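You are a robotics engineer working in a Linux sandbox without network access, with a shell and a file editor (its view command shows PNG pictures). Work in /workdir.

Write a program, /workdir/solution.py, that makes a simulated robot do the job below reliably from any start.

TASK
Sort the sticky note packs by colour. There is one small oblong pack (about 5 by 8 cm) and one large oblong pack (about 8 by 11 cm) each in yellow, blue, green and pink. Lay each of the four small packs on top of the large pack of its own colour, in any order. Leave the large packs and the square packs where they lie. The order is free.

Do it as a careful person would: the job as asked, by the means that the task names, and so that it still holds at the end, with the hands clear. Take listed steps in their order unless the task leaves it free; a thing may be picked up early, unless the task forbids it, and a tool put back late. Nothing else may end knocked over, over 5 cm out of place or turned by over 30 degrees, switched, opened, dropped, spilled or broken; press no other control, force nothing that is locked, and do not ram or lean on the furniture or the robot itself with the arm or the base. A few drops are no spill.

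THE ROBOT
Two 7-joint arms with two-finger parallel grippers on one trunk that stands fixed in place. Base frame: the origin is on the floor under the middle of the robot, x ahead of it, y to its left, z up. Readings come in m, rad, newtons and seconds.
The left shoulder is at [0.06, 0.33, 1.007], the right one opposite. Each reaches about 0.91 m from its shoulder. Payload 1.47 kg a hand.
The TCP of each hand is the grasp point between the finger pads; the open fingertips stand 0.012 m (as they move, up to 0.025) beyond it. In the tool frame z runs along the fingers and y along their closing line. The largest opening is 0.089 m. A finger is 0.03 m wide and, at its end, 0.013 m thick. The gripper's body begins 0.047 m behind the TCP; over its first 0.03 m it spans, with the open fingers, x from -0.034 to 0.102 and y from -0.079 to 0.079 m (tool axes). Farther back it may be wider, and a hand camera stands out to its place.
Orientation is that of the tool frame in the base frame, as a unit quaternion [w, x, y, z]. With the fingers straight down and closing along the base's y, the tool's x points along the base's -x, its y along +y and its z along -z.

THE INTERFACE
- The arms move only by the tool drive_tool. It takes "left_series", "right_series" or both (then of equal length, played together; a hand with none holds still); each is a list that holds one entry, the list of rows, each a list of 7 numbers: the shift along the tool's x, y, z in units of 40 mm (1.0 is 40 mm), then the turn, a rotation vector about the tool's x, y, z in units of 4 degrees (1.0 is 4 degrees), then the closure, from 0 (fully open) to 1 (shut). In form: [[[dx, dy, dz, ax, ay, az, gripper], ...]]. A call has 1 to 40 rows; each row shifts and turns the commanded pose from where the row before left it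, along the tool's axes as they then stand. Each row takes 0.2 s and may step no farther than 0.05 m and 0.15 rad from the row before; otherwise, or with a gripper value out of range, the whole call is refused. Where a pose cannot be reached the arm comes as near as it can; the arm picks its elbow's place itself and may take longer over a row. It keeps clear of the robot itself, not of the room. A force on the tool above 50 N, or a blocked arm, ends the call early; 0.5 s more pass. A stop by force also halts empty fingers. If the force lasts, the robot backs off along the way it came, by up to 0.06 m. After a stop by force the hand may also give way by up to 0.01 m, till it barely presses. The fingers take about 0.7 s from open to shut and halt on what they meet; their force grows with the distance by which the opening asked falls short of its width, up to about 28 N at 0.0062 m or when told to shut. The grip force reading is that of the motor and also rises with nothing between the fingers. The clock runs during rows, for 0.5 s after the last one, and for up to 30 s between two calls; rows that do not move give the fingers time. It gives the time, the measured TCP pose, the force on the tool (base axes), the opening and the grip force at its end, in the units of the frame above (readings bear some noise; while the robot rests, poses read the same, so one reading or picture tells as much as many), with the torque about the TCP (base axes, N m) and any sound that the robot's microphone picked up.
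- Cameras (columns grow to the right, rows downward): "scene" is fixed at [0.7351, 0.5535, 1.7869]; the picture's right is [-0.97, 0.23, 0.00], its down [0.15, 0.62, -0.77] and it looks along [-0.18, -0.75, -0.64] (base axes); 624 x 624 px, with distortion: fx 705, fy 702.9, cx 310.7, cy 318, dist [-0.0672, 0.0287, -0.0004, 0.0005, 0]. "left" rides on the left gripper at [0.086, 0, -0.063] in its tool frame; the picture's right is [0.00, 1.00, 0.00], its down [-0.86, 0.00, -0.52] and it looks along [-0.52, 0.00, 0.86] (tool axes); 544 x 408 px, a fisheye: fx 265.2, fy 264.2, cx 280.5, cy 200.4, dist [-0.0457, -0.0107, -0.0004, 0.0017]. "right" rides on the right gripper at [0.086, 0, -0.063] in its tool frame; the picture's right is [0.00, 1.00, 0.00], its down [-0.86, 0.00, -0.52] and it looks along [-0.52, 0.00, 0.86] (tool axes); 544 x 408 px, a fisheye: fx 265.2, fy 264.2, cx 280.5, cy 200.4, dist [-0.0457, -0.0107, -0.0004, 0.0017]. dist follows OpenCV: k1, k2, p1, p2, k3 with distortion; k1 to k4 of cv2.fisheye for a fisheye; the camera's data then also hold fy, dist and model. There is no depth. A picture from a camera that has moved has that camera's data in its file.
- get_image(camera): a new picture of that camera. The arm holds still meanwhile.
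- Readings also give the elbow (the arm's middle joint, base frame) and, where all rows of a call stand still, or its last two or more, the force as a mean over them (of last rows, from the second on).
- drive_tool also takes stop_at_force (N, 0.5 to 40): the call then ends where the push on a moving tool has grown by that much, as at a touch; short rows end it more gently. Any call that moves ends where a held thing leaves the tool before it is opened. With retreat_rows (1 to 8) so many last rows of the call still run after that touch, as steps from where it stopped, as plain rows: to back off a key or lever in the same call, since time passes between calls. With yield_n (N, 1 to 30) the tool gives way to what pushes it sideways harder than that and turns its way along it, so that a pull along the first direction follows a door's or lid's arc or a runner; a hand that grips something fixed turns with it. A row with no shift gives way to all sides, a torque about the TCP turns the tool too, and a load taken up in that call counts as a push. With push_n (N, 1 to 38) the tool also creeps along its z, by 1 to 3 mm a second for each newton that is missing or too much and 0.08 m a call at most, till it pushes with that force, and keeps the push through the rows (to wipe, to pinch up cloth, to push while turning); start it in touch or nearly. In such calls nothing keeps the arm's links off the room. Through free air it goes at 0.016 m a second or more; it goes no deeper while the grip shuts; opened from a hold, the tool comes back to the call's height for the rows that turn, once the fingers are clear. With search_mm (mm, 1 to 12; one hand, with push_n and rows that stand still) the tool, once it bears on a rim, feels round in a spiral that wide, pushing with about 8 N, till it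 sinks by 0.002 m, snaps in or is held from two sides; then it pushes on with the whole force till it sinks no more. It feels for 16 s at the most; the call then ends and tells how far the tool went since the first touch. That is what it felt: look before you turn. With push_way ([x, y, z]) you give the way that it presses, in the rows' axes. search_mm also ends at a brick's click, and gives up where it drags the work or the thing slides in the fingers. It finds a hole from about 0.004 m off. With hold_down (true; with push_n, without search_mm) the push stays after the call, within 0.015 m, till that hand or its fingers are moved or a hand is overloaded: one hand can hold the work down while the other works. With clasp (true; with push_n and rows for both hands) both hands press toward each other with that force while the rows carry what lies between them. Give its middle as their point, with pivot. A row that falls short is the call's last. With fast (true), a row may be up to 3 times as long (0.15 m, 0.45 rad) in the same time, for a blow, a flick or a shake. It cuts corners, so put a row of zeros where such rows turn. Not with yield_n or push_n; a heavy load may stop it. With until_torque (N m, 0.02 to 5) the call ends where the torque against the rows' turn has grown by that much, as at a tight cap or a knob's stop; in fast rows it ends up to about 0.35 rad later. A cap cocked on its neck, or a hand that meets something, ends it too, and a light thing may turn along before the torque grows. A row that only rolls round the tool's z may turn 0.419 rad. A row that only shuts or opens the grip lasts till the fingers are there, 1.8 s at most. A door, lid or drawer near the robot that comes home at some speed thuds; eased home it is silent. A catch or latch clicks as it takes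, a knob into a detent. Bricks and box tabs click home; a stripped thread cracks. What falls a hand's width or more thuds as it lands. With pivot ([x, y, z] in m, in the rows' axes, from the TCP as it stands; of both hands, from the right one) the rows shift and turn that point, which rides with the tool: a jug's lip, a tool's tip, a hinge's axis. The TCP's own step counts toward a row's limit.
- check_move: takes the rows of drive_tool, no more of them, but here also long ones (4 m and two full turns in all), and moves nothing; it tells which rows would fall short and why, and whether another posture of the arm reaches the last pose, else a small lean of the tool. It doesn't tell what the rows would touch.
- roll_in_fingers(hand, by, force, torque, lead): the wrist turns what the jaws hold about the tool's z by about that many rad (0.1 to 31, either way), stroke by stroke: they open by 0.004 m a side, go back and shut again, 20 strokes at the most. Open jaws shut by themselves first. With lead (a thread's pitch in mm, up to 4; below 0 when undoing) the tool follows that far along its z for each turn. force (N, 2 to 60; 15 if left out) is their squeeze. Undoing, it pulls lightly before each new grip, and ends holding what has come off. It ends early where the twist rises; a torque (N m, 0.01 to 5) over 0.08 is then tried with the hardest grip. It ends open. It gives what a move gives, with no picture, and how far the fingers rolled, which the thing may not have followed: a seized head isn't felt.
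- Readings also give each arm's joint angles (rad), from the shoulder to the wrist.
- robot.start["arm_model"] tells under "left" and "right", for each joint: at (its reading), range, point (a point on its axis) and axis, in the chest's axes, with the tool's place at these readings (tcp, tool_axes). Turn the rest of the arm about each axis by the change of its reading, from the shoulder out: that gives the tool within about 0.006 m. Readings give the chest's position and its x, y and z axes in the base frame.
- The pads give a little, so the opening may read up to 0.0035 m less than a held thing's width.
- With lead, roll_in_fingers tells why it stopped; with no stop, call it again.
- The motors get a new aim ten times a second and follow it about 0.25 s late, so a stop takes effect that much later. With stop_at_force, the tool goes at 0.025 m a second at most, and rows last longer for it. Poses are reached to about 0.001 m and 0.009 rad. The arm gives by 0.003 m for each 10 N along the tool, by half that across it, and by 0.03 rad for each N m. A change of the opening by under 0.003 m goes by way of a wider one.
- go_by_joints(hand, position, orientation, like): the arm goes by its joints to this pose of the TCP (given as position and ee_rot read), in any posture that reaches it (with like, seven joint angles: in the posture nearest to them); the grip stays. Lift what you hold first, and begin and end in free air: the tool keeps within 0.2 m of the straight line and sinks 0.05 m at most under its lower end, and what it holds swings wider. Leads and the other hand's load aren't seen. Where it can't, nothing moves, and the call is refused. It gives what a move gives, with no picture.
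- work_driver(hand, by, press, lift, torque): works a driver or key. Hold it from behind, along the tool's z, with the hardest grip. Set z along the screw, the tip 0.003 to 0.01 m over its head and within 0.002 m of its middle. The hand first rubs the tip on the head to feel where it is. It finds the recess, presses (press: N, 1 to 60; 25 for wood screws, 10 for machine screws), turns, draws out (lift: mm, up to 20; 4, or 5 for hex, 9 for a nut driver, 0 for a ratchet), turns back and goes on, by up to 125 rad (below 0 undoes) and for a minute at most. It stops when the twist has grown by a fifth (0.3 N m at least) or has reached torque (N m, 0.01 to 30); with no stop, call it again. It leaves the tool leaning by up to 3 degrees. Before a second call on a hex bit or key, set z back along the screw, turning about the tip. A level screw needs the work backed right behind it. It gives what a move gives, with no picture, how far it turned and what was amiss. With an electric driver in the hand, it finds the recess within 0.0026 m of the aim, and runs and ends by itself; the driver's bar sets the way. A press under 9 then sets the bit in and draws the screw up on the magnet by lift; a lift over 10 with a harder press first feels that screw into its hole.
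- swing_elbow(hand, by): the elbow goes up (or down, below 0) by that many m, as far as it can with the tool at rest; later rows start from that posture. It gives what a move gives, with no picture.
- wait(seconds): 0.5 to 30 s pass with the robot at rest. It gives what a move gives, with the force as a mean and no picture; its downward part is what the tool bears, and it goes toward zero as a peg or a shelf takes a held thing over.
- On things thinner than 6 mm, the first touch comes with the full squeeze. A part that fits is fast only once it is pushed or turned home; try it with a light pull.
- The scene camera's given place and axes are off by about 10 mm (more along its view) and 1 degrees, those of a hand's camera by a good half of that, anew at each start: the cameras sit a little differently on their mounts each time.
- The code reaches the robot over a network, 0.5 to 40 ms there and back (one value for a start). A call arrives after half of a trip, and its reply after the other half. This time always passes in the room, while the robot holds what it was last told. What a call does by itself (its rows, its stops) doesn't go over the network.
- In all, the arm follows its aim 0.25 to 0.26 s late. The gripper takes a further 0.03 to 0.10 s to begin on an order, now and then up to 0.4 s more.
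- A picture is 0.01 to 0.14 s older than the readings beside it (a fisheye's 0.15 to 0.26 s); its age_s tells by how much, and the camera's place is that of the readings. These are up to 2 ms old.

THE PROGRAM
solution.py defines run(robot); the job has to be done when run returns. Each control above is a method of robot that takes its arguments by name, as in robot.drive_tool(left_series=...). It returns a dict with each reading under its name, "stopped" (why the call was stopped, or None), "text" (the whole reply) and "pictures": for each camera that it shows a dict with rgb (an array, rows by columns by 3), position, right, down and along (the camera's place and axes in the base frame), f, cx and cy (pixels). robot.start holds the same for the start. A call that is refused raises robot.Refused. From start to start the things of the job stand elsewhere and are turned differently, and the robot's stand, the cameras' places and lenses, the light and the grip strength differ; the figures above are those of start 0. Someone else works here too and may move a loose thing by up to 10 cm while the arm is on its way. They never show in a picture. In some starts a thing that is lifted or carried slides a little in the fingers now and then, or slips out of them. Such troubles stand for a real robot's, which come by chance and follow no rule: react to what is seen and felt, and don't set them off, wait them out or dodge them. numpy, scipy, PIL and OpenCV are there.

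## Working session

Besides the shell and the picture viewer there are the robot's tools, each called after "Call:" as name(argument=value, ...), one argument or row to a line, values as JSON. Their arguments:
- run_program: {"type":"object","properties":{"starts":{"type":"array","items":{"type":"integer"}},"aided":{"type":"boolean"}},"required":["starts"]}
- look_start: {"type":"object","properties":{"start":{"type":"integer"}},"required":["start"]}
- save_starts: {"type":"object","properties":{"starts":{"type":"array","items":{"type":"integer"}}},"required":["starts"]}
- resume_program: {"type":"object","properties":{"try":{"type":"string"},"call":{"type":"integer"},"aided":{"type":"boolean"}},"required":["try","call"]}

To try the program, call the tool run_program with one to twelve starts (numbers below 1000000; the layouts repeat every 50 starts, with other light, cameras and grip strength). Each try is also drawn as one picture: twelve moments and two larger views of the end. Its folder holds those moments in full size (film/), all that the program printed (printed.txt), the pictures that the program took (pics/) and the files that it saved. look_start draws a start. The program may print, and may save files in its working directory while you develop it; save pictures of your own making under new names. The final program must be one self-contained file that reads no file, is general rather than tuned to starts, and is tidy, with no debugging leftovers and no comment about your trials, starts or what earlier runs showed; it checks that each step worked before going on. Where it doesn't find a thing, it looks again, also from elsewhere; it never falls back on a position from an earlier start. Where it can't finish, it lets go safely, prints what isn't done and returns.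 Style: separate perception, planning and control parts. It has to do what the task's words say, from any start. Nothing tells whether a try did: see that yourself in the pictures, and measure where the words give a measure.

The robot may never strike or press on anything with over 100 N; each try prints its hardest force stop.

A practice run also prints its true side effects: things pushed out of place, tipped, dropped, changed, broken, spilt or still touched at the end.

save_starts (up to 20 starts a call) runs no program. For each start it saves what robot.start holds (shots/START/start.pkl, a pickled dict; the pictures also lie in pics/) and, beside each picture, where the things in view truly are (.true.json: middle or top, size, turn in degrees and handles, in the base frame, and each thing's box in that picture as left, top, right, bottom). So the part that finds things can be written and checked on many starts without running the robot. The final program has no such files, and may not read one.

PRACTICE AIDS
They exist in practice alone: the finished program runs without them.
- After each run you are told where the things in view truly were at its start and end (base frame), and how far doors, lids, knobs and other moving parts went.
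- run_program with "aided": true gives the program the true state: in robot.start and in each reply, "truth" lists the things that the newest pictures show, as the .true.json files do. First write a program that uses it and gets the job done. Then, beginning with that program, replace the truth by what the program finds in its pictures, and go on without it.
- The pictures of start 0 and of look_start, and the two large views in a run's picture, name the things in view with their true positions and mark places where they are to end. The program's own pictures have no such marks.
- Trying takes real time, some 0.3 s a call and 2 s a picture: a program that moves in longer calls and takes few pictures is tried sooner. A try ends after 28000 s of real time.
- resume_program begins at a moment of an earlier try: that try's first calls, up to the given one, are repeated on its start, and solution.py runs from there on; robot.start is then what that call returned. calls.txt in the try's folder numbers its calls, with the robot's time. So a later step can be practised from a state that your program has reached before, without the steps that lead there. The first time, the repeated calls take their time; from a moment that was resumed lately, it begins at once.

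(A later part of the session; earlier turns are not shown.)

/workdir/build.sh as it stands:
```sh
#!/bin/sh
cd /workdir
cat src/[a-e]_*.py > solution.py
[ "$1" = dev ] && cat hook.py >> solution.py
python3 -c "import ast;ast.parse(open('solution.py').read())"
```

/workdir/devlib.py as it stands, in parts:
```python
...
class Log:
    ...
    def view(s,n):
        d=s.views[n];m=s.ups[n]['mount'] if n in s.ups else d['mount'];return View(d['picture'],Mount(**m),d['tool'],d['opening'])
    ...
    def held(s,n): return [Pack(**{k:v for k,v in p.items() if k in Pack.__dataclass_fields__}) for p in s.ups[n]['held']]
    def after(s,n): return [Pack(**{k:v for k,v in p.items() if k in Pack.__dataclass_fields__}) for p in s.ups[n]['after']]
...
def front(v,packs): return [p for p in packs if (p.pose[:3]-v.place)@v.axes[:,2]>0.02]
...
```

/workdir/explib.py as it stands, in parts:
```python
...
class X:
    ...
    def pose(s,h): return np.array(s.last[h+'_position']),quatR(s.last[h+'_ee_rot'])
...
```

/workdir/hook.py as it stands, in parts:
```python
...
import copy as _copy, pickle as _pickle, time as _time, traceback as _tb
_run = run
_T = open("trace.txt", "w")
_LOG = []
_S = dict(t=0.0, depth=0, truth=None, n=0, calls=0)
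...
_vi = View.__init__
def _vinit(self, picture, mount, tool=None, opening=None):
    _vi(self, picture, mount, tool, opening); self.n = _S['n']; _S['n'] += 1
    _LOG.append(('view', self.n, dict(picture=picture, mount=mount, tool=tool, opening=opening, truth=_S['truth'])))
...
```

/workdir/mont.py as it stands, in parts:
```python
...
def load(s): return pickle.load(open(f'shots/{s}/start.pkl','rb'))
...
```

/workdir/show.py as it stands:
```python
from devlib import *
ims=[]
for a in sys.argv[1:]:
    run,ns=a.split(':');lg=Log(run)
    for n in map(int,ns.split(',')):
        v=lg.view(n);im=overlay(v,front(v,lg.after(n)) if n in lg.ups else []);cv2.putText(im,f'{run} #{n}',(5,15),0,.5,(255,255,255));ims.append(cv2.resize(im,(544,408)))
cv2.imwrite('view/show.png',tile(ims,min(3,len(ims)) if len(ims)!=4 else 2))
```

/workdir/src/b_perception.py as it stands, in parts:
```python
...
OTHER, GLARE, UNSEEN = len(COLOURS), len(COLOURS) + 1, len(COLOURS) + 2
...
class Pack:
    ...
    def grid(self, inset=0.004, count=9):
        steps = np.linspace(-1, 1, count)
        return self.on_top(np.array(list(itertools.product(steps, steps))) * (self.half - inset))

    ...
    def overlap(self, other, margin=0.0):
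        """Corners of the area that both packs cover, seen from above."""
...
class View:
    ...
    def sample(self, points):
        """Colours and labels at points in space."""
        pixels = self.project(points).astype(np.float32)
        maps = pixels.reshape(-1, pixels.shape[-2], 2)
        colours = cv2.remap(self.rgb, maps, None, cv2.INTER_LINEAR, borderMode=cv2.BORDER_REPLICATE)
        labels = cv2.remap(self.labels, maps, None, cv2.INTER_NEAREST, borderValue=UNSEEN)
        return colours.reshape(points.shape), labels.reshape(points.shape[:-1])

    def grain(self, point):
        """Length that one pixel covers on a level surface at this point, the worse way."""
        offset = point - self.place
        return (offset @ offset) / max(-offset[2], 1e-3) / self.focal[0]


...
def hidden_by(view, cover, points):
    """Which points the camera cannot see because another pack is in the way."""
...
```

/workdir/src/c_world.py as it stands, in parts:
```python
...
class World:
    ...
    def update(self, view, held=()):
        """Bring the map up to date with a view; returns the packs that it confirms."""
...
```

```bash
cd /workdir && cut -c1-230 runs/025_start254/trace.txt | grep -v "> park\|> travel" | sed -n 1,150p
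```

```text
   0.0 c0   > survey()
   0.0 c0    > sketch()
  10.7 c3    > calibrate(left)
  25.9 c18   < calibrate [view#3 view#4 view#5] cpu6
  25.9 c18   > look_at([0.738 0.148], 0.3600)
  38.0 c24   < look_at view#6
  38.0 c24   > look_at([0.697 0.526], 0.3600)
  41.6 c28   < look_at view#7
  41.6 c28   > look_at([0.321 0.68 ], 0.3600)
  47.4 c33   < look_at view#8
  47.4 c33   update view#3 n=5 sqy:299/1/-32 smy:3/1/0 smg:3/1/0 sqg:3/1/0 smp:3/1/0
  47.4 c33   update view#4 n=6 smg:2/1/0 sqy:299/1/-32 sqg:2/1/-0 smy:3/1/1 sqy:219/1/-13
  47.4 c33   update view#5 n=9 smg:2/1/0 sqg:2/1/0 sqy:299/1/-32 smy:3/1/0 lay:1/1/0 smb:2/0/0 sqp:127/1/-38
  47.4 c33   update view#6 n=15 lay:1/1/0 sqb:485/1/-8 lab:4/1/-0 sqg:575/1/-21 lag:3/1/0 sqp:721/1/-20 lap:3/1/0
  47.4 c33   update view#7 n=15 smb:1/-0/-0 smg:2/1/0 sqb:485/1/-8 smy:2/1/0 sqy:298/1/-32 lay:1/1/-0 lab:4/1/-0
  47.4 c33   update view#8 n=15 sqp:127/1/-38 smy:2/1/1 sqg:3/1/0 smp:3/1/0
  47.4 c33  < survey None cpu30
  47.4 c33  > sort(pink)
  47.4 c33   > next_step(small-pink[0.309 0.673 0.9312|122 -0 -0], large-pink[0.731 0.016 0.9312|86 -0 -0])
  47.4 c33   < next_step Transfer(left L40 p[ 0.  0. -9.] op0.078 c0.4 [0.309 0.673 0.9222|122 -0 -40] spot=None)
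  74.8 c41   update view#9 n=15 smp:3/1/0 sqg:3/1/0 sqp:3/1/0
  74.8 c41   > next_step(small-pink[0.310 0.672 0.9311|122 0 0], large-pink[0.731 0.016 0.9312|86 -0 -0])
  74.8 c41   < next_step Transfer(left L40 p[ 0.  0. -9.] op0.078 c0.4 [0.310 0.672 0.9221|122 0 -40] spot=None)
  74.8 c41   > pick(left, grasp, small-pink[0.310 0.672 0.9311|122 0 0])
  74.8 c41    > descend(left, grasp, 0.0030, [[0.310 0.672 0.9321|122 0 -40] [0.310 0.672 0.9542|122 0 -40]])
  79.6 c44     ! drive_tool stopped: stopped in row 9 (left hand): the force on the tool changed by as much as was asked; the c
  79.6 c44    < descend -0.0022
  83.5 c47   > bring_to_large(left, pink)
  83.5 c47    > carry(left, [0.731 0.016 0.9412|-14 0 0])
  94.4 c51    > look_in_hand(left, pink)
  95.4 c53     update view#10 n=14 lag:2/1/0 lap:2/1/0 smp:2/-0/0
  95.4 c53    < look_in_hand [lag lap]
  95.4 c53   < bring_to_large [0.732 0.017 0.9411|-14 0 0]
  95.4 c53   > lay_down(left, pink, [0.732 0.017 0.9411|-14 0 0])
 101.0 c56    ! drive_tool stopped: stopped in row 7 (left hand): the force on the tool changed by as much as was asked; the c
 101.0 c56    > release(left, pink)
 103.2 c58   > check_stack(pink, 0.0100)
 103.2 c58    > look_at([0.732 0.017], 0.2000, aside=0.0900)
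 107.2 c63    < look_at view#11
 107.2 c63    update view#11 n=14 smp:2/1/1 sqp:4/1/0 lab:4/1/-0 lap:2/1/0 GONE {('large', 'green')}
 107.2 c63   < check_stack True
 107.2 c63  > sort(green)
 107.2 c63   > look_at([0.714 0.141], height=0.2000, aside=0.0000)
 109.7 c67   < look_at view#12
 109.7 c67   update view#12 n=14 smp:2/1/1 sqp:4/1/0 lay:1/1/-0 lab:4/1/-0 lap:2/1/0
 109.7 c67   > look_at([0.714 0.141], height=0.2000, aside=0.1000)
 112.5 c71   < look_at view#13
 112.5 c71   update view#13 n=15 smp:2/1/1 sqb:2/1/0 lay:1/1/0 sqp:4/1/0 lab:3/1/-0 lap:2/1/0 lag:3/1/0
 112.5 c71   > next_step(small-green[0.745 0.617 0.9312|176 0 -0], large-green[0.714 0.140 0.9311|2 -0 0])
 112.5 c71   < next_step Transfer(left L45 p[ 0.  0. -9.] op0.08222369678982627 c1.0 [0.745 0.617 0.9222|7 0 -45] spot=None)
 119.3 c76   update view#14 n=15 smb:1/-1/-0 smg:2/1/0 lay:1/1/0
 119.3 c76   > next_step(small-green[0.745 0.616 0.9312|176 0 -0], large-green[0.714 0.140 0.9311|2 -0 0])
 119.3 c76   < next_step Transfer(left L45 p[ 0.  0. -9.] op0.08222369678982627 c1.0 [0.745 0.616 0.9222|7 -0 -45] spot=None)
 119.3 c76   > pick(left, grasp, small-green[0.745 0.616 0.9312|176 0 -0])
 119.3 c76    > descend(left, grasp, 0.0030, [[0.742 0.616 0.9322|7 -0 -45] [0.735 0.616 0.9542|7 0 -45]])
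 124.4 c79     ! drive_tool stopped: stopped in row 9 (left hand): the force on the tool changed by as much as was asked; the c
 124.4 c79    < descend -0.0024
 127.5 c82   > bring_to_large(left, green)
 127.5 c82    > carry(left, [0.714 0.140 0.9411|12 0 0])
 132.1 c84    > look_in_hand(left, green)
 133.2 c86     update view#15 n=11 smp:2/1/1 sqp:4/1/0 lap:2/1/0 smg:2/1/7 GONE {('large', 'blue'), ('large', 'green')}
 133.2 c86    < look_in_hand [smp sqp lap]
 133.2 c86   < bring_to_large RAISED the large pack was not seen where it was expected
 133.2 c86   > set_down_nearby(left, green)
 136.6 c89    ! drive_tool stopped: stopped in row 3 (left hand): the force on the tool changed by as much as was asked; the c
 136.6 c89    > release(left, green)
 138.8 c91   > look_at([0.714 0.14 ], height=0.2000, aside=0.0000)
 142.8 c96   < look_at view#16
 142.8 c96   update view#16 n=13 smp:2/1/0 sqp:4/1/0 lay:1/1/0 lap:2/1/0 lab:4/1/-0
 142.8 c96   > look_at([0.714 0.14 ], height=0.2000, aside=0.1000)
 145.6 c100  < look_at view#17
 145.6 c100  update view#17 n=15 smp:2/1/0 sqp:4/1/0 lay:1/1/0 lab:3/1/-0 lap:2/1/0 sqb:2/1/0 lag:3/1/0 smg:2/1/0
 145.6 c100  > next_step(small-green[0.687 0.116 0.9413|5 -0 -0], large-green[0.713 0.140 0.9311|2 -0 0])
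 145.6 c100  < next_step Transfer(left L40 p[ 0.  0. -9.] op0.078 c0.0 [0.687 0.116 0.9323|5 -0 -40] spot=None)
 150.1 c104  update view#18 n=15 smg:2/1/0 smp:2/1/0 lag:3/1/0 lay:1/1/0 lab:3/1/-0 lap:2/1/0
 150.1 c104  > next_step(small-green[0.687 0.116 0.9408|5 -0 0], large-green[0.713 0.140 0.9311|2 -0 0])
 150.1 c104  < next_step Transfer(left L40 p[ 0.  0. -9.] op0.078 c0.0 [0.687 0.116 0.9318|5 -0 -40] spot=None)
 150.1 c104  > pick(left, grasp, small-green[0.687 0.116 0.9408|5 -0 0])
 150.1 c104   > descend(left, grasp, 0.0030, [[0.687 0.116 0.9418|5 -0 -40] [0.687 0.116 0.9542|5 0 -40]])
 157.8 c110  > bring_to_large(left, green)
 157.8 c110   > carry(left, [0.713 0.140 0.9411|12 0 0])
 159.2 c112   > look_in_hand(left, green)
 160.2 c114    update view#19 n=11 smp:2/1/1 sqp:4/1/0 lap:2/1/0 smg:1/-0/0 GONE {('large', 'blue'), ('large', 'green')}
 160.2 c114   < look_in_hand [smp sqp lap]
 160.2 c114  < bring_to_large RAISED the large pack was not seen where it was expected
 160.2 c114  > set_down_nearby(left, green)
 163.7 c117   ! drive_tool stopped: stopped in row 3 (left hand): the force on the tool changed by as much as was asked; the c
 163.7 c117   > release(left, green)
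 166.0 c119  > look_at([0.713 0.14 ], height=0.2000, aside=0.0000)
 168.6 c123  < look_at view#20
 168.6 c123  update view#20 n=9 smp:2/1/1 sqp:4/1/0 lap:2/1/0 GONE {('large', 'yellow'), ('small', 'green')}
 168.6 c123  > look_at([0.713 0.14 ], height=0.2000, aside=0.1000)
 171.4 c127  < look_at view#21
 171.4 c127  update view#21 n=14 smp:2/1/1 sqp:4/1/0 lap:2/1/0 lay:1/1/0 sqb:2/1/0 lab:3/1/-0 lag:3/1/0 smg:2/1/-0
 171.4 c127  > next_step(small-green[0.687 0.117 0.9412|12 -0 -0], large-green[0.714 0.140 0.9311|2 -0 0])
 171.4 c127  < next_step Transfer(left L40 p[ 8.  0. -9.] op0.078 c0.4 [0.695 0.119 0.9322|12 -0 -40] spot=None)
 176.3 c131  update view#22 n=9 smp:2/1/1 lap:2/1/0 GONE {('large', 'yellow'), ('large', 'blue'), ('small', 'green'), ('large', 'green')}
 176.3 c131  > look_at([0.714 0.14 ], height=0.2000, aside=0.0000)
 180.2 c136  < look_at view#23
 180.2 c136  update view#23 n=9 smp:2/1/1 sqp:3/1/0 lap:2/1/0
 180.2 c136  > look_at([0.714 0.14 ], height=0.2000, aside=0.1000)
 183.1 c140  < look_at view#24
 183.1 c140  update view#24 n=14 smp:2/1/1 smb:1/0/-0 sqp:3/1/0 lap:2/1/0 lay:1/1/0 sqb:2/1/0 lab:3/1/-0 lag:3/1/0 smg:2/1/-0
 183.1 c140  > next_step(small-green[0.687 0.117 0.9410|12 -0 -0], large-green[0.714 0.140 0.9311|2 -0 0])
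 183.1 c140  < next_step Transfer(left L40 p[ 8.  0. -9.] op0.078 c0.4 [0.695 0.119 0.9321|12 -0 -40] spot=None)
 188.4 c144  update view#25 n=11 smp:2/1/0 lab:3/1/-0 lay:1/1/0 lap:2/1/0 GONE {('small', 'green'), ('large', 'green')}
 188.4 c144  > look_at([0.714 0.14 ], height=0.2000, aside=0.0000)
 192.1 c148  < look_at view#26
 192.1 c148  update view#26 n=9 smp:2/1/1 sqp:4/1/0 lap:2/1/0 GONE {('large', 'yellow'), ('large', 'blue')}
 192.1 c148  > look_at([0.714 0.14 ], height=0.2000, aside=0.1000)
 195.7 c152  < look_at view#27
 195.7 c152  update view#27 n=14 smp:2/1/1 smb:1/0/-0 sqp:4/1/0 lap:2/1/0 lay:1/1/0 sqb:2/1/0 lab:4/1/-0 lag:3/1/0 smg:2/1/0
 195.7 c152  > next_step(small-green[0.687 0.117 0.9410|12 -0 -0], large-green[0.714 0.140 0.9311|2 0 0])
 195.7 c152  < next_step Transfer(left L40 p[ 8.  0. -9.] op0.078 c0.4 [0.695 0.119 0.9320|12 -0 -40] spot=None)
 200.4 c156  update view#28 n=14 smp:2/1/0 smg:2/1/0 lag:4/1/0 sqb:2/1/0 lay:1/1/0 lap:2/1/0 lab:4/1/-0
 200.4 c156  > next_step(small-green[0.687 0.118 0.9410|12 -0 0], large-green[0.713 0.140 0.9311|2 -0 0])
 200.4 c156  < next_step Transfer(left L40 p[ 8.  0. -9.] op0.078 c0.4 [0.695 0.119 0.9320|12 -0 -40] spot=None)
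 200.4 c156  > pick(left, grasp, small-green[0.687 0.118 0.9410|12 -0 0])
 200.4 c156   > descend(left, grasp, 0.0030, [[0.695 0.119 0.9420|12 -0 -40] [0.695 0.119 0.9542|12 0 -40]])
 208.8 c162  > bring_to_large(left, green)
 208.8 c162   > carry(left, [0.713 0.140 0.9411|12 0 0])
 210.2 c164   > look_in_hand(left, green)
 211.2 c166    update view#29 n=10 smp:2/1/1 sqp:4/1/0 lap:2/1/0 smg:1/0/0 GONE {('large', 'blue'), ('large', 'green')}
 211.2 c166   < look_in_hand [smp sqp lap]
 211.2 c166  < bring_to_large RAISED the large pack was not seen where it was expected
 211.2 c166  > set_down_nearby(left, green)
 213.6 c169   ! drive_tool stopped: stopped in row 3 (left hand): the force on the tool changed by as much as was asked; the c
 213.6 c169   > release(left, green)
 215.8 c171  > look_at([0.713 0.14 ], height=0.2000, aside=0.0000)
 218.4 c175  < look_at view#30
 218.4 c175  update view#30 n=11 smp:2/1/1 sqp:4/1/-0 lay:1/1/0 lap:2/1/0 lab:4/1/-0 GONE {('small', 'green')}
 218.4 c175  > look_at([0.713 0.14 ], height=0.2000, aside=0.1000)
 220.9 c179  < look_at view#31
 220.9 c179  update view#31 n=13 smp:2/1/1 smb:1/0/-0 sqp:4/1/-0 lab:3/1/-0 lay:1/1/0 lap:2/1/0 sqb:2/1/0 lag:3/1/0
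 220.9 c179  > look_at([0.605 0.116], height=0.2000, aside=0.0000)
 224.3 c183  < look_at view#32
 224.3 c183  update view#32 n=14 smp:2/1/1 sqp:3/1/0 lab:3/1/-0 lag:3/1/0 sqb:2/1/0 lap:2/1/0 smg:3/-9/-2
 224.3 c183  > next_step(small-green[0.608 0.117 0.9312|11 0 0], large-green[0.715 0.140 0.9312|2 0 0])
 224.3 c183  < next_step Transfer(left L35 p[ 0.  0. -9.] op0.078 c0.2 [0.608 0.117 0.9222|11 0 -35] spot=None)
 229.8 c189  update view#33 n=14 smp:2/1/0 sqp:4/1/0 lag:2/1/0 lab:3/1/-0 sqb:2/1/0 lap:2/1/0
 229.8 c189  > look_at([0.608 0.117], height=0.2000, aside=0.0000)
 233.0 c193  < look_at view#34
 233.0 c193  update view#34 n=14 smp:2/1/0 sqp:3/1/0 lab:3/1/-0 sqb:2/1/0 lap:2/1/0 lag:3/1/0 smg:3/-9/-2
 233.0 c193  > next_step(small-green[0.608 0.117 0.9312|11 0 0], large-green[0.715 0.140 0.9312|2 0 0])
 233.0 c193  < next_step Transfer(left L35 p[ 0.  0. -9.] op0.078 c0.2 [0.608 0.117 0.9222|11 0 -35] spot=None)
 236.4 c197  update view#35 n=14 smp:2/1/0 sqp:4/1/0 lag:3/1/0 lab:3/1/-0 sqb:2/1/0 lap:2/1/0
 236.4 c197  > next_step(small-green[0.608 0.117 0.9312|11 0 0], large-green[0.715 0.140 0.9311|2 -0 0])
 236.4 c197  < next_step Transfer(left L35 p[ 0.  0. -9.] op0.078 c0.2 [0.608 0.117 0.9222|11 0 -35] spot=None)
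 236.4 c197  > pick(left, grasp, small-green[0.608 0.117 0.9312|11 0 0])
 236.4 c197   > descend(left, grasp, 0.0030, [[0.608 0.117 0.9322|11 0 -35] [0.608 0.117 0.9542|11 0 -35]])
```

View /workdir/runs/025_start254/film.png

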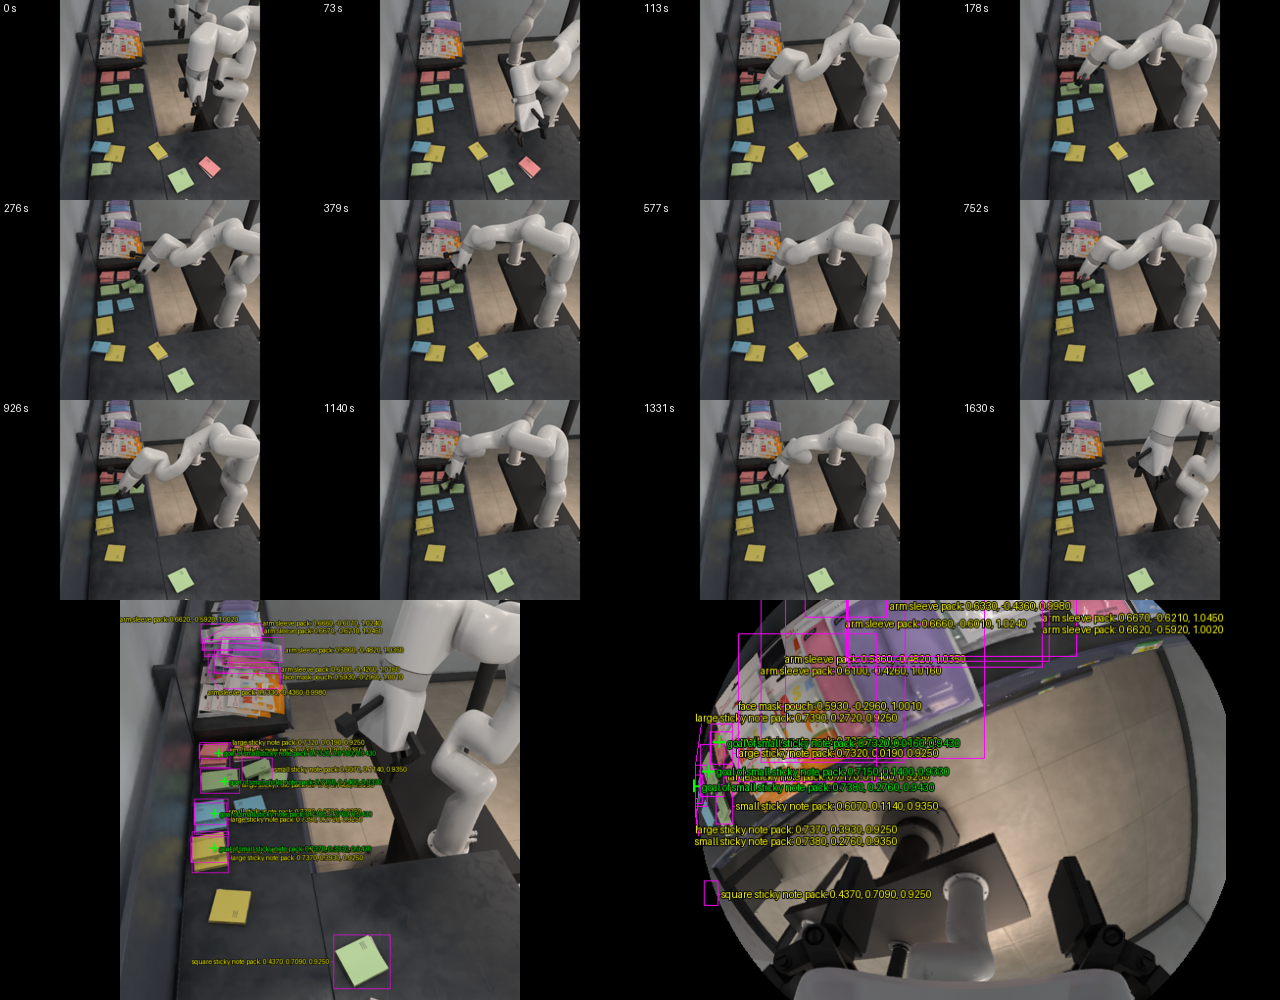

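```bash
cd /workdir && python3 - <<'E'
s=open('hook.py').read()
s=s.replace('''    _vi(self, picture, mount, tool, opening); self.n''','''    if _S['n'] >= _CAP: raise RuntimeError("view cap")
    _vi(self, picture, mount, tool, opening); self.n''').replace('_run = run\n','_run = run\n_CAP = 80\n')
open('hook.py','w').write(s)
E
./build.sh dev && sed -i 's/^_CAP = 80/_CAP = 37/' solution.py && grep -n _CAP solution.py; for d in runs/*; do [ -f $d/log.pkl ] || echo -n "$d "; done
```

```text
2034:_CAP = 37
2093:    if _S['n'] >= _CAP: raise RuntimeError("view cap")
runs/008_start1 runs/009_start9 runs/010_start3 runs/011_start12 runs/011_start18 runs/011_start20 runs/011_start3 runs/014_start58 runs/020_start113 runs/020_start169 runs/023_start214 runs/025_start254 
```

Call:
run_program(
  starts=[254],
  aided=true,
)

```text
start 254: the program ran to its end; ended at 241 s after 221 calls; force stops 0; side effects: none; picture: runs/026_start254/film.png
truly, at the start (base frame, m): small sticky note pack middle [0.507, 0.57, 0.925], turned 115.0 degrees; large sticky note pack middle [0.737, 0.394, 0.925], turned -84.0 degrees; small sticky note pack middle [0.749, 0.516, 0.933], turned -18.0 degrees; large sticky note pack middle [0.738, 0.272, 0.925], turned -85.0 degrees; small sticky note pack middle [0.743, 0.617, 0.925], turned -4.0 degrees; large sticky note pack middle [0.716, 0.141, 0.925], turned 2.0 degrees; small sticky note pack middle [0.312, 0.674, 0.925], turned 122.0 degrees; large sticky note pack middle [0.732, 0.019, 0.925], turned -94.0 degrees; square sticky note pack middle [0.437, 0.709, 0.925], turned -73.0 degrees; square sticky note pack middle [0.691, 0.55, 0.925], turned -105.0 degrees; square sticky note pack middle [0.565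, 0.149, 0.925], turned -94.0 degrees; square sticky note pack middle [0.419, 0.832, 0.925], turned -111.0 degrees; face mask pouch middle [0.586, -0.188, 1.003], turned -94.0 degrees; square sticky note pack middle [0.633, 0.267, 0.925], turned -81.0 degrees; square sticky note pack middle [0.635, 0.019, 0.925], turned -93.0 degrees; face mask pouch middle [0.637, -0.171, 0.998], turned -92.0 degrees
truly, at the end (base frame, m): small sticky note pack middle [0.507, 0.57, 0.925], turned 115.0 degrees; large sticky note pack middle [0.737, 0.394, 0.925], turned -84.0 degrees; small sticky note pack middle [0.749, 0.516, 0.932], turned -18.0 degrees; large sticky note pack middle [0.738, 0.272, 0.925], turned -85.0 degrees; small sticky note pack middle [0.607, 0.116, 0.935], turned 13.0 degrees; large sticky note pack middle [0.716, 0.141, 0.925], turned 2.0 degrees; small sticky note pack middle [0.733, 0.013, 0.935], turned -14.0 degrees; large sticky note pack middle [0.732, 0.019, 0.925], turned -94.0 degrees; arm sleeve pack middle [0.586, -0.482, 1.035], turned -93.0 degrees; arm sleeve pack middle [0.61, -0.426, 1.016], turned -92.0 degrees; arm sleeve pack middle [0.633, -0.436, 0.998], turned -96.0 degrees; face mask pouch middle [0.593, -0.296, 1.001], turned -98.0 degrees; arm sleeve pack middle [0.667, -0.621, 1.045], turned -85.0 degrees; arm sleeve pack middle [0.666, -0.601, 1.024], turned -91.0 degrees; arm sleeve pack middle [0.662, -0.592, 1.002], turned -88.0 degrees; square sticky note pack middle [0.437, 0.709, 0.925], turned -73.0 degrees
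green: the large pack was not seen where it was expected
green: a pack was not seen where it was expected
green: a pack was not seen where it was expected
green: the large pack was not seen where it was expected
green: a finger landed on something
green: a pack was not seen where it was expected
green: a pack was not seen where it was expected
green: a finger landed on something
green: a pack was not seen where it was expected
Not done: no small pack was seen on its large pack for yellow, blue, green, pink.
Traceback (most recent call last):
  File "solution.py", line 2114, in run
    _run(_Proxy(robot))
    ~~~~^^^^^^^^^^^^^^^
  File "solution.py", line 2024, in run
    job.work()
    ~~~~~~~~^^
  File "solution.py", line 1995, in work
    self.sort(colour)
    ~~~~~~~~~^^^^^^^^
  File "solution.py", line 2083, in g
    r = f(self, *a, **k)
  File "solution.py", line 1955, in sort
    large, small = self.locate("large", colour), self.locate("small", colour)
                   ~~~~~~~~~~~^^^^^^^^^^^^^^^^^
  File "solution.py", line 1759, in locate
    view = self.look_at(target, **wishes)
  File "solution.py", line 2083, in g
    r = f(self, *a, **k)
  File "solution.py", line 1646, in look_at
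    return self.view_from(self.use(min(HANDS, key=cost)), target, height, **wishes)
           ~~~~~~~~~~~~~~^^^^^^^^^^^^^^^^^^^^^^^^^^^^^^^^^^^^^^^^^^^^^^^^^^^^^^^^^^
  File "solution.py", line 1638, in view_from
    return arm.look()
           ~~~~~~~~^^
  File "solution.py", line 1580, in look
    return View(picture, self.mount, self.frame(), self.opening)
  File "solution.py", line 2093, in _vinit
    if _S['n'] >= _CAP: raise RuntimeError("view cap")
                        ^^^^^^^^^^^^^^^^^^^^^^^^^^^^^^
RuntimeError: view cap

t=241s cpu=47s calls=221 views=37 h=0.9202
```

```bash
cd /workdir && export OMP_NUM_THREADS=1 OPENBLAS_NUM_THREADS=1 && grep "update view" runs/026_start254/trace.txt | cut -c1-200 | sed -n 7,40p; python3 show.py 026_start254:10,11,12,13,15,16,17,18,19 && echo ok; ls -la set.pkl
```

```text
  61.0 c42   update view#9 n=15 smp:3/0/1 sqg:3/0/0 sqp:3/0/0
  79.9 c53     update view#10 n=14 lag:2/0/0 lap:3/0/-0 smp:3/0/0
  91.1 c63    update view#11 n=14 smp:2/0/0 sqp:4/0/0 lab:4/0/-0 lap:3/0/-0 GONE {('large', 'green')}
  93.5 c67   update view#12 n=13 smp:2/-0/0 sqp:4/0/0 lay:1/0/0 lab:4/0/-0 lap:3/0/-0
  96.1 c71   update view#13 n=14 smp:2/-0/0 smb:1/-1/-0 sqb:2/0/0 lay:1/0/0 sqp:4/0/0 lab:3/0/-0 lap:3/0/-0 lag:2/0/0
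 100.4 c75   update view#14 n=14 smb:2/-2/-0 smg:3/0/0 lay:1/0/0
 115.3 c87     update view#15 n=10 smp:2/-0/1 sqp:4/0/0 lap:3/0/-0 smg:3/1/8 GONE {('large', 'green'), ('large', 'blue')}
 122.6 c96   update view#16 n=9 smp:2/0/0 sqp:4/0/0 lap:3/0/-0 GONE {('small', 'green'), ('large', 'yellow')}
 125.1 c100  update view#17 n=13 smp:2/0/0 sqp:4/0/0 lap:3/0/-0 lay:1/0/0 sqb:2/0/0 lab:3/0/-0 lag:3/0/0
 129.1 c104  update view#18 n=14 smp:2/0/0 sqp:4/0/-0 sqb:2/0/0 lag:2/0/0 lab:3/0/-0 lap:3/0/-0 smg:3/-11/-1
 141.4 c116  update view#19 n=12 smp:2/-0/0 sqp:4/0/0 sqb:2/0/0 lab:3/0/-0 lap:3/0/-0 GONE {('small', 'green'), ('large', 'green')}
 153.7 c129  update view#20 n=11 smp:2/0/0 sqp:4/0/0 lay:1/0/0 lap:3/0/-0 GONE {('large', 'blue')}
 156.4 c133  update view#21 n=13 smp:2/0/0 sqp:4/0/0 sqb:2/0/0 lay:1/0/0 lap:3/0/-0 lab:4/0/-0 lag:2/0/0
 160.2 c137  update view#22 n=13 smp:2/0/0 sqp:4/0/0 lag:2/0/0 sqb:2/0/0 lab:4/0/-0 lap:3/0/-0
 166.1 c143  update view#23 n=12 smp:2/-0/0 sqp:4/0/0 sqb:2/0/0 lab:4/0/-0 lap:3/0/-0 GONE {('small', 'green'), ('large', 'green')}
 169.2 c147  update view#24 n=10 smp:2/0/0 sqp:4/0/0 lap:3/0/-0 GONE {('large', 'yellow'), ('large', 'blue')}
 171.7 c151  update view#25 n=14 smp:2/0/0 sqp:4/0/0 sqb:2/0/0 lap:3/0/-0 lay:1/0/0 lab:3/0/-0 smg:3/-1/0 lag:2/0/0
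 175.9 c155  update view#26 n=14 smp:2/-0/0 sqp:4/0/0 sqb:2/0/0 lag:2/0/0 lab:3/0/-0 lap:3/0/-0
 186.4 c165    update view#27 n=10 smp:2/-0/0 sqp:4/0/0 lap:3/0/-0 smg:0/-2/0 GONE {('large', 'green'), ('large', 'blue')}
 193.7 c174  update view#28 n=13 smp:2/0/0 sqp:4/0/0 lay:1/0/0 lap:3/0/-0 lab:4/0/-0 smg:5/-12/-1 lag:2/0/1
 199.2 c178  update view#29 n=14 smp:2/-0/0 sqp:4/0/0 lag:2/0/1 lab:4/0/-0 lap:3/0/-0 smg:3/-10/-2 sqb:2/0/0
 208.6 c186  update view#30 n=13 smp:2/-0/0 sqp:4/0/0 sqb:2/0/0 lab:4/0/-0 lap:3/0/-0 GONE {('small', 'green')}
 212.4 c190  update view#31 n=14 smp:2/-0/0 lag:2/0/1 sqp:3/0/0 sqb:3/0/0 lab:4/0/-0 lap:3/0/-0 smg:3/-10/-1
 216.0 c194  update view#32 n=12 smp:2/-0/0 sqp:4/0/0 sqb:2/0/0 lab:4/0/-0 lap:3/0/-0 GONE {('small', 'green'), ('large', 'green')}
 219.1 c198  update view#33 n=14 smp:2/0/0 sqp:4/0/0 lay:1/0/0 lab:4/0/-0 lap:3/0/-0 smg:4/-9/-1 lag:3/0/1
 223.7 c202  update view#34 n=14 smp:2/-0/0 smg:2/-10/-3 sqp:4/0/-0 lag:3/0/1 sqb:2/0/0 lab:4/0/-0 lap:3/0/-0
 232.1 c210  update view#35 n=10 smp:2/-0/0 sqp:4/0/0 lap:3/0/-0 GONE {('small', 'green'), ('large', 'green'), ('large', 'blue')}
 234.6 c214  update view#36 n=11 smp:2/-0/0 sqp:4/0/0 lay:1/0/0 lap:3/0/-0 lab:4/0/-0
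okls: cannot access 'set.pkl': No such file or directory
```

View /workdir/view/show.png

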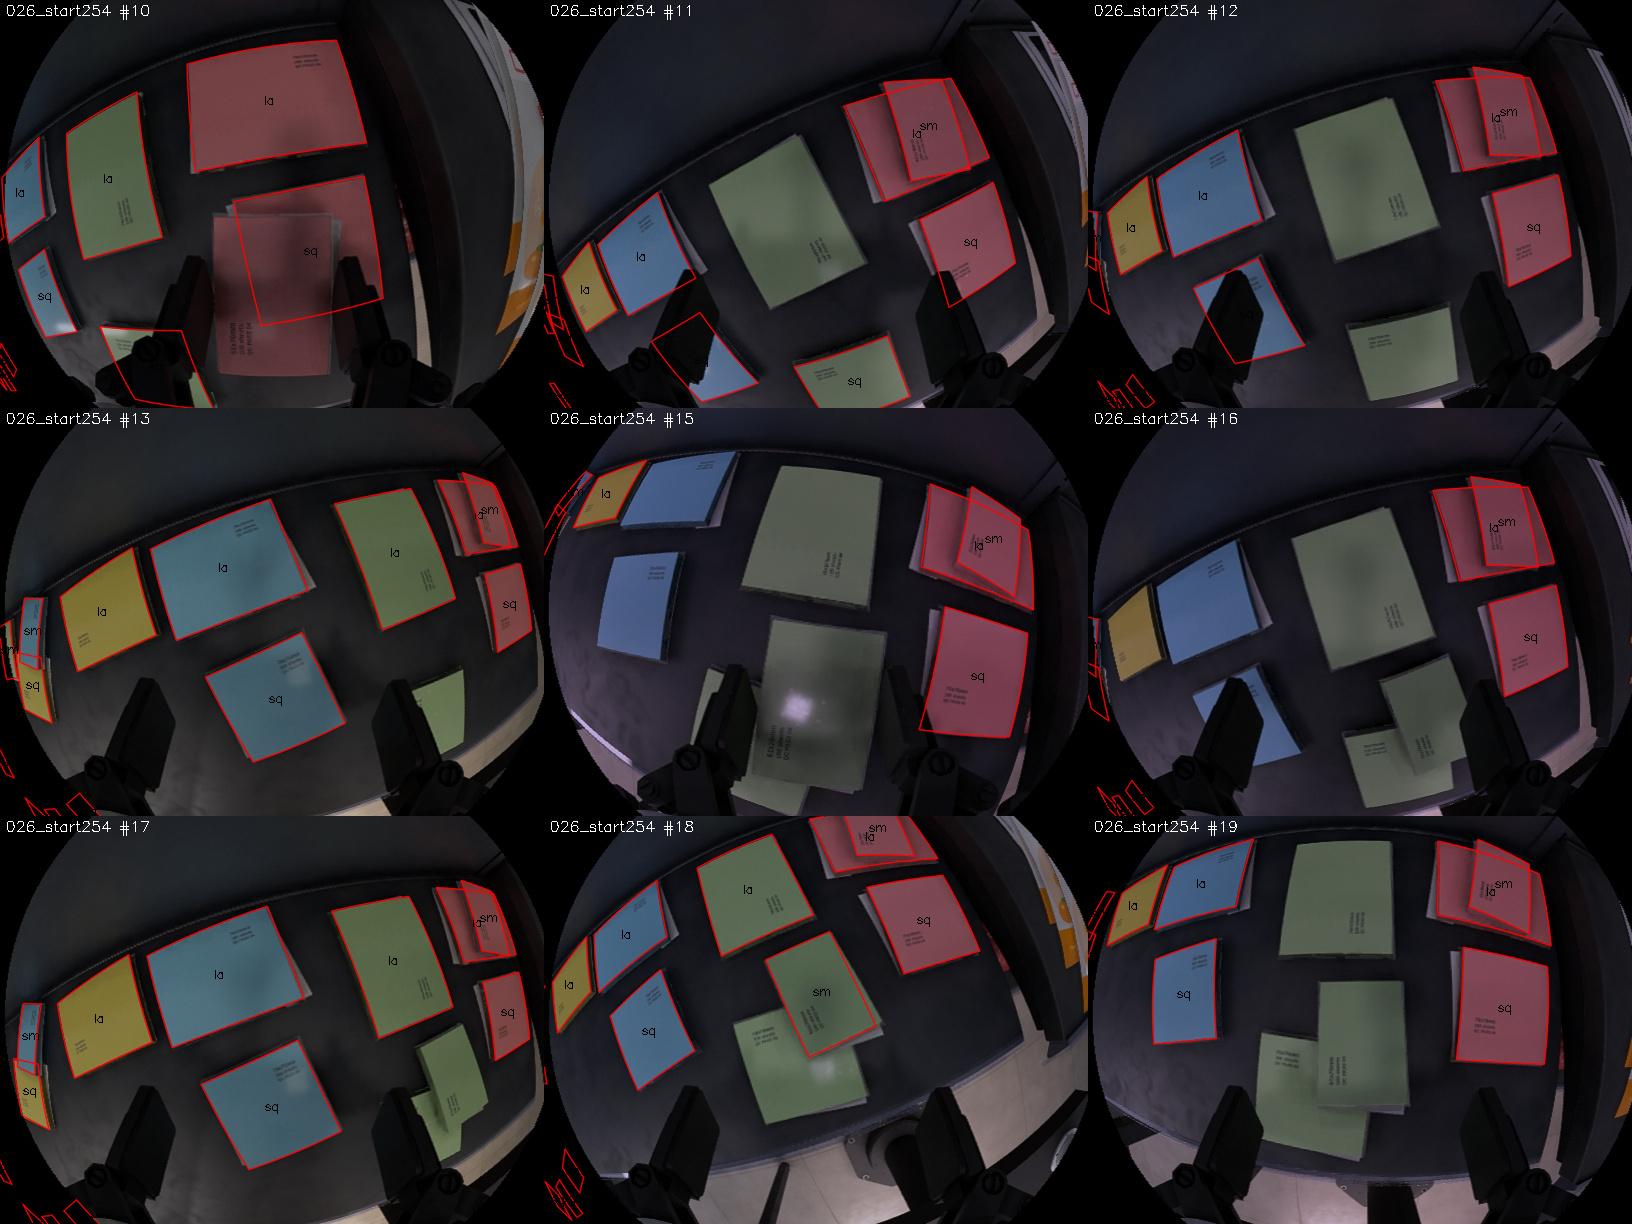

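```bash
cd /workdir && export OMP_NUM_THREADS=1 OPENBLAS_NUM_THREADS=1 && cat > mk_wb.py <<'E'
from devlib import *
# small set for the white balance: per run, per view: downsampled raw pixels and the raw colours of the packs
out={}
for r in sorted(glob.glob('runs/0[12]*_*')):
    run=os.path.basename(r)
    if not os.path.exists(r+'/log.pkl') or int(run[:3])<13: continue
    try: lg=Log(run)
    except Exception as e: print(run,e);continue
    rows=[]
    known={}
    for n in sorted(lg.views):
        d=lg.views[n]
        if d['picture'].get('model')!='fisheye': continue
        try: v=lg.view(n)
        except Exception: continue
        raw=d['picture']['rgb'].astype(np.float32)/255
        small=cv2.blur(raw,(5,5))[::4,::4];seen=(v.labels!=UNSEEN)[::4,::4]
        cols=[]
        if n in lg.ups:
            for p in lg.after(n):
                if p.kind!='small': known[p.kind,p.colour,tuple((p.xy/.04).round())if p.kind=='square' else 0]=p
            P=list(known.values())+[p for p in lg.after(n) if p.kind=='small']
            v.rgb=raw
            for p in front(v,P):
                if v.grain(p.pose[:3])>.0015: continue
                if any(len(p.overlap(q)) and q.colour!=p.colour for q in P if q is not p): continue
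                if any(hidden_by(v,h,p.grid()).any() for h in lg.held(n)): continue
                col,lab=v.sample(p.grid(.01)[None])
                if (lab==UNSEEN).mean()>.1: continue
                cols.append((p.colour,p.kind,np.median(col[0],axis=0)))
        rows.append(dict(n=n,cam=(round(d['picture']['f'],1),round(d['picture']['cx'],1)),small=np.float16(small),seen=seen,cols=cols))
    out[run]=rows
for k in range(4): pickle.dump({r:v for i,(r,v) in enumerate(out.items()) if i%4==k},open(f'wb{k}.pkl','wb'))
print(len(out))
for run in ('026_start254','025_start164'):
    for e in out[run][2:22]:
        print(e['n'],e['cam'],' '.join(f"{c[0]}:{x[1]:.2f},{x[0]/x[1]:.2f},{x[2]/x[1]:.2f}" for c,k,x in e['cols'] if k=='large'))
E
time python3 mk_wb.py; ls -la wb*.pkl
```

```text
75
3 (265.2, 280.5) 
4 (265.2, 280.5) 
5 (265.2, 280.5) 
6 (265.2, 280.5) b:0.39,0.70,1.13 g:0.36,0.85,0.70
7 (265.2, 280.5) 
8 (265.2, 280.5) 
9 (265.2, 280.5) 
10 (265.2, 280.5) g:0.38,0.86,0.71 p:0.26,1.77,0.99
11 (265.2, 280.5) b:0.43,0.70,1.12 g:0.39,0.85,0.71 p:0.26,1.74,0.99
12 (265.2, 280.5) b:0.40,0.69,1.12 g:0.39,0.85,0.70 p:0.25,1.79,0.99
13 (265.2, 280.5) y:0.46,1.09,0.47 b:0.40,0.68,1.13 g:0.39,0.84,0.69
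14 (265.2, 280.5) 
15 (265.2, 280.5) g:0.40,0.85,0.69 p:0.27,1.77,0.99
16 (265.2, 280.5) b:0.40,0.69,1.13 g:0.39,0.85,0.70 p:0.25,1.78,0.99
17 (265.2, 280.5) y:0.46,1.10,0.48 b:0.41,0.68,1.13 g:0.40,0.85,0.70
18 (265.2, 280.5) g:0.41,0.85,0.69 p:0.27,1.78,0.99
19 (265.2, 280.5) g:0.39,0.85,0.69 p:0.26,1.78,0.99
20 (265.2, 280.5) b:0.41,0.69,1.13 g:0.39,0.85,0.70 p:0.25,1.78,0.99
21 (265.2, 280.5) y:0.44,1.09,0.48 b:0.38,0.68,1.13 g:0.37,0.85,0.70
22 (265.2, 280.5) g:0.42,0.85,0.69 p:0.28,1.78,0.99
3 (265.2, 280.5) 
4 (265.2, 280.5) 
5 (265.2, 280.5) 
6 (265.2, 280.5) 
7 (265.2, 280.5) 
8 (265.2, 280.5) 
9 (265.2, 280.5) 
10 (265.2, 280.5) y:0.67,1.13,0.46 b:0.64,0.72,1.10 g:0.69,0.90,0.70
11 (265.2, 280.5) 
12 (265.2, 280.5) 
13 (265.2, 280.5) 
14 (265.2, 280.5) 
15 (265.2, 280.5) g:0.65,0.87,0.71 p:0.44,1.71,0.98
16 (265.2, 280.5) b:0.60,0.71,1.11 g:0.62,0.88,0.73 p:0.41,1.69,0.97
17 (265.2, 280.5) 
18 (265.2, 280.5) b:0.63,0.72,1.10 g:0.68,0.90,0.70 p:0.46,1.77,0.97
19 (265.2, 280.5) y:0.67,1.13,0.46 b:0.61,0.73,1.10 g:0.64,0.90,0.70
20 (265.2, 280.5) y:0.72,1.13,0.48
21 (265.2, 280.5) y:0.67,1.13,0.45 b:0.63,0.72,1.10 g:0.68,0.90,0.70
22 (265.2, 280.5) y:0.68,1.13,0.48 b:0.61,0.73,1.10
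-rw-r--r-- 1 agent agent 50148876 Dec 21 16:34 wb0.pkl
-rw-r--r-- 1 agent agent 50440281 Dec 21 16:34 wb1.pkl
-rw-r--r-- 1 agent agent 49761592 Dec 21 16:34 wb2.pkl
-rw-r--r-- 1 agent agent 50726818 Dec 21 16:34 wb3.pkl
real	1m39.737s
user	1m33.213s
sys	0m4.615s
```

```bash
cd /workdir && export OMP_NUM_THREADS=1 OPENBLAS_NUM_THREADS=1 && cat > t_wb.py <<'E'
import pickle,numpy as np,cv2
np.set_printoptions(linewidth=200,suppress=True)
D={}
for k in range(4): D.update(pickle.load(open(f'wb{k}.pkl','rb')))
def est(e,lo,sat,use_seen=False):
    px=np.float32(e['small'][e['seen']] if use_seen else e['small'].reshape(-1,3))
    top,low=px.max(1),px.min(1)
    g=px[(top>lo)&(top<.9)&(top-low<sat*top)]
    return np.median(g/g.mean(1,keepdims=True),axis=0) if len(g)>=100 else np.ones(3)
M={'raw':lambda e:np.ones(3),'old':lambda e:est(e,.15,.35),'lo.06':lambda e:est(e,.06,.35),'lo.06 s.25':lambda e:est(e,.06,.25),'lo.1 s.2':lambda e:est(e,.1,.2)}
for name,f in M.items():
  for running in ((0,) if name=='raw' else (0,1)):
    R={c:[] for c in('yellow','blue','green','pink')}
    for run,rows in D.items():
        casts={}
        for e in rows:
            casts.setdefault(e['cam'],[]).append(f(e))
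            cast=np.median(casts[e['cam']],axis=0) if running else casts[e['cam']][-1]
            for c,k,x in e['cols']:
                if x.max()<.93:
                    h,s,v=cv2.cvtColor(np.float32(x/cast)[None,None],cv2.COLOR_RGB2HSV)[0,0]
                    R[c].append([(h+60)%360-60,s,v,s*v])
    print(name,'running' if running else '')
    for c in R:
        q=np.percentile(R[c],[.2,2,50,98,99.8],axis=0);print('  ',c[:4],len(R[c]),'hue',q[:,0].round(0),'sat',q[:,1].round(2),*(('val',q[:,2].round(2),'chroma',q[:,3].round(2)) if name=='raw' else ()))
E
python3 t_wb.py
```

```text
raw 
   yell 1487 hue [46. 48. 53. 61. 63.] sat [0.35 0.43 0.52 0.6  0.62] val [0.49 0.56 0.76 0.92 0.93] chroma [0.25 0.28 0.39 0.51 0.55]
   blue 1362 hue [185. 187. 197. 203. 204.] sat [0.23 0.28 0.38 0.46 0.47] val [0.41 0.46 0.72 0.91 0.93] chroma [0.15 0.16 0.27 0.37 0.41]
   gree 1412 hue [ 73.  78.  94. 116. 120.] sat [0.16 0.19 0.27 0.33 0.35] val [0.36 0.39 0.67 0.9  0.93] chroma [0.11 0.12 0.18 0.24 0.26]
   pink 849 hue [-13.  -8.  -0.   6.   7.] sat [0.19 0.28 0.39 0.46 0.5 ] val [0.43 0.46 0.78 0.92 0.93] chroma [0.17 0.2  0.29 0.4  0.42]
old 
   yell 1487 hue [45. 46. 49. 51. 53.] sat [0.42 0.5  0.57 0.61 0.63]
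   blue 1362 hue [189. 191. 194. 201. 221.] sat [0.25 0.28 0.33 0.39 0.47]
   gree 1412 hue [ 70.  75.  83.  95. 107.] sat [0.1  0.21 0.29 0.32 0.33]
   pink 849 hue [-19. -15.   1.   5.   7.] sat [0.25 0.34 0.42 0.47 0.51]
old running
   yell 1487 hue [47. 48. 49. 51. 53.] sat [0.42 0.49 0.56 0.59 0.61]
   blue 1362 hue [190. 191. 194. 198. 205.] sat [0.25 0.28 0.33 0.39 0.43]
   gree 1412 hue [74. 79. 84. 93. 99.] sat [0.22 0.24 0.29 0.31 0.32]
   pink 849 hue [-8. -4.  3.  5.  6.] sat [0.26 0.34 0.43 0.45 0.47]
lo.06 
   yell 1487 hue [46. 47. 48. 51. 53.] sat [0.42 0.5  0.57 0.61 0.63]
   blue 1362 hue [189. 191. 194. 198. 199.] sat [0.25 0.28 0.32 0.37 0.38]
   gree 1412 hue [71. 76. 83. 90. 93.] sat [0.22 0.24 0.29 0.32 0.33]
   pink 849 hue [-1.  0.  2.  4.  7.] sat [0.25 0.34 0.42 0.45 0.46]
lo.06 running
   yell 1487 hue [48. 48. 50. 51. 53.] sat [0.42 0.49 0.56 0.59 0.61]
   blue 1362 hue [190. 191. 194. 197. 198.] sat [0.25 0.29 0.34 0.37 0.38]
   gree 1412 hue [74. 79. 84. 90. 93.] sat [0.22 0.24 0.29 0.32 0.33]
   pink 849 hue [0. 1. 3. 4. 6.] sat [0.26 0.34 0.43 0.46 0.47]
lo.06 s.25 
   yell 1487 hue [46. 47. 49. 51. 53.] sat [0.42 0.49 0.57 0.6  0.62]
   blue 1362 hue [190. 191. 194. 197. 199.] sat [0.25 0.29 0.33 0.37 0.38]
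   gree 1412 hue [73. 76. 83. 90. 93.] sat [0.22 0.24 0.29 0.32 0.33]
   pink 849 hue [-0.  0.  2.  5.  6.] sat [0.24 0.33 0.42 0.46 0.47]
lo.06 s.25 running
   yell 1487 hue [48. 48. 50. 52. 53.] sat [0.42 0.49 0.56 0.59 0.61]
   blue 1362 hue [190. 192. 194. 197. 198.] sat [0.25 0.29 0.34 0.37 0.38]
   gree 1412 hue [74. 80. 84. 90. 93.] sat [0.22 0.24 0.29 0.32 0.34]
   pink 849 hue [-0.  1.  3.  4.  6.] sat [0.25 0.33 0.43 0.47 0.48]
lo.1 s.2 
   yell 1487 hue [47. 47. 49. 51. 53.] sat [0.41 0.49 0.56 0.6  0.61]
   blue 1362 hue [190. 191. 194. 197. 198.] sat [0.26 0.29 0.33 0.37 0.38]
   gree 1412 hue [74. 78. 84. 91. 94.] sat [0.22 0.24 0.29 0.32 0.33]
   pink 849 hue [-0.  1.  3.  4.  6.] sat [0.24 0.33 0.42 0.46 0.47]
lo.1 s.2 running
   yell 1487 hue [48. 49. 50. 52. 54.] sat [0.42 0.49 0.56 0.59 0.61]
   blue 1362 hue [191. 192. 194. 197. 198.] sat [0.25 0.29 0.34 0.38 0.4 ]
   gree 1412 hue [75. 80. 85. 91. 96.] sat [0.21 0.24 0.29 0.32 0.33]
   pink 849 hue [-3.  0.  3.  4.  5.] sat [0.25 0.33 0.43 0.47 0.47]
```

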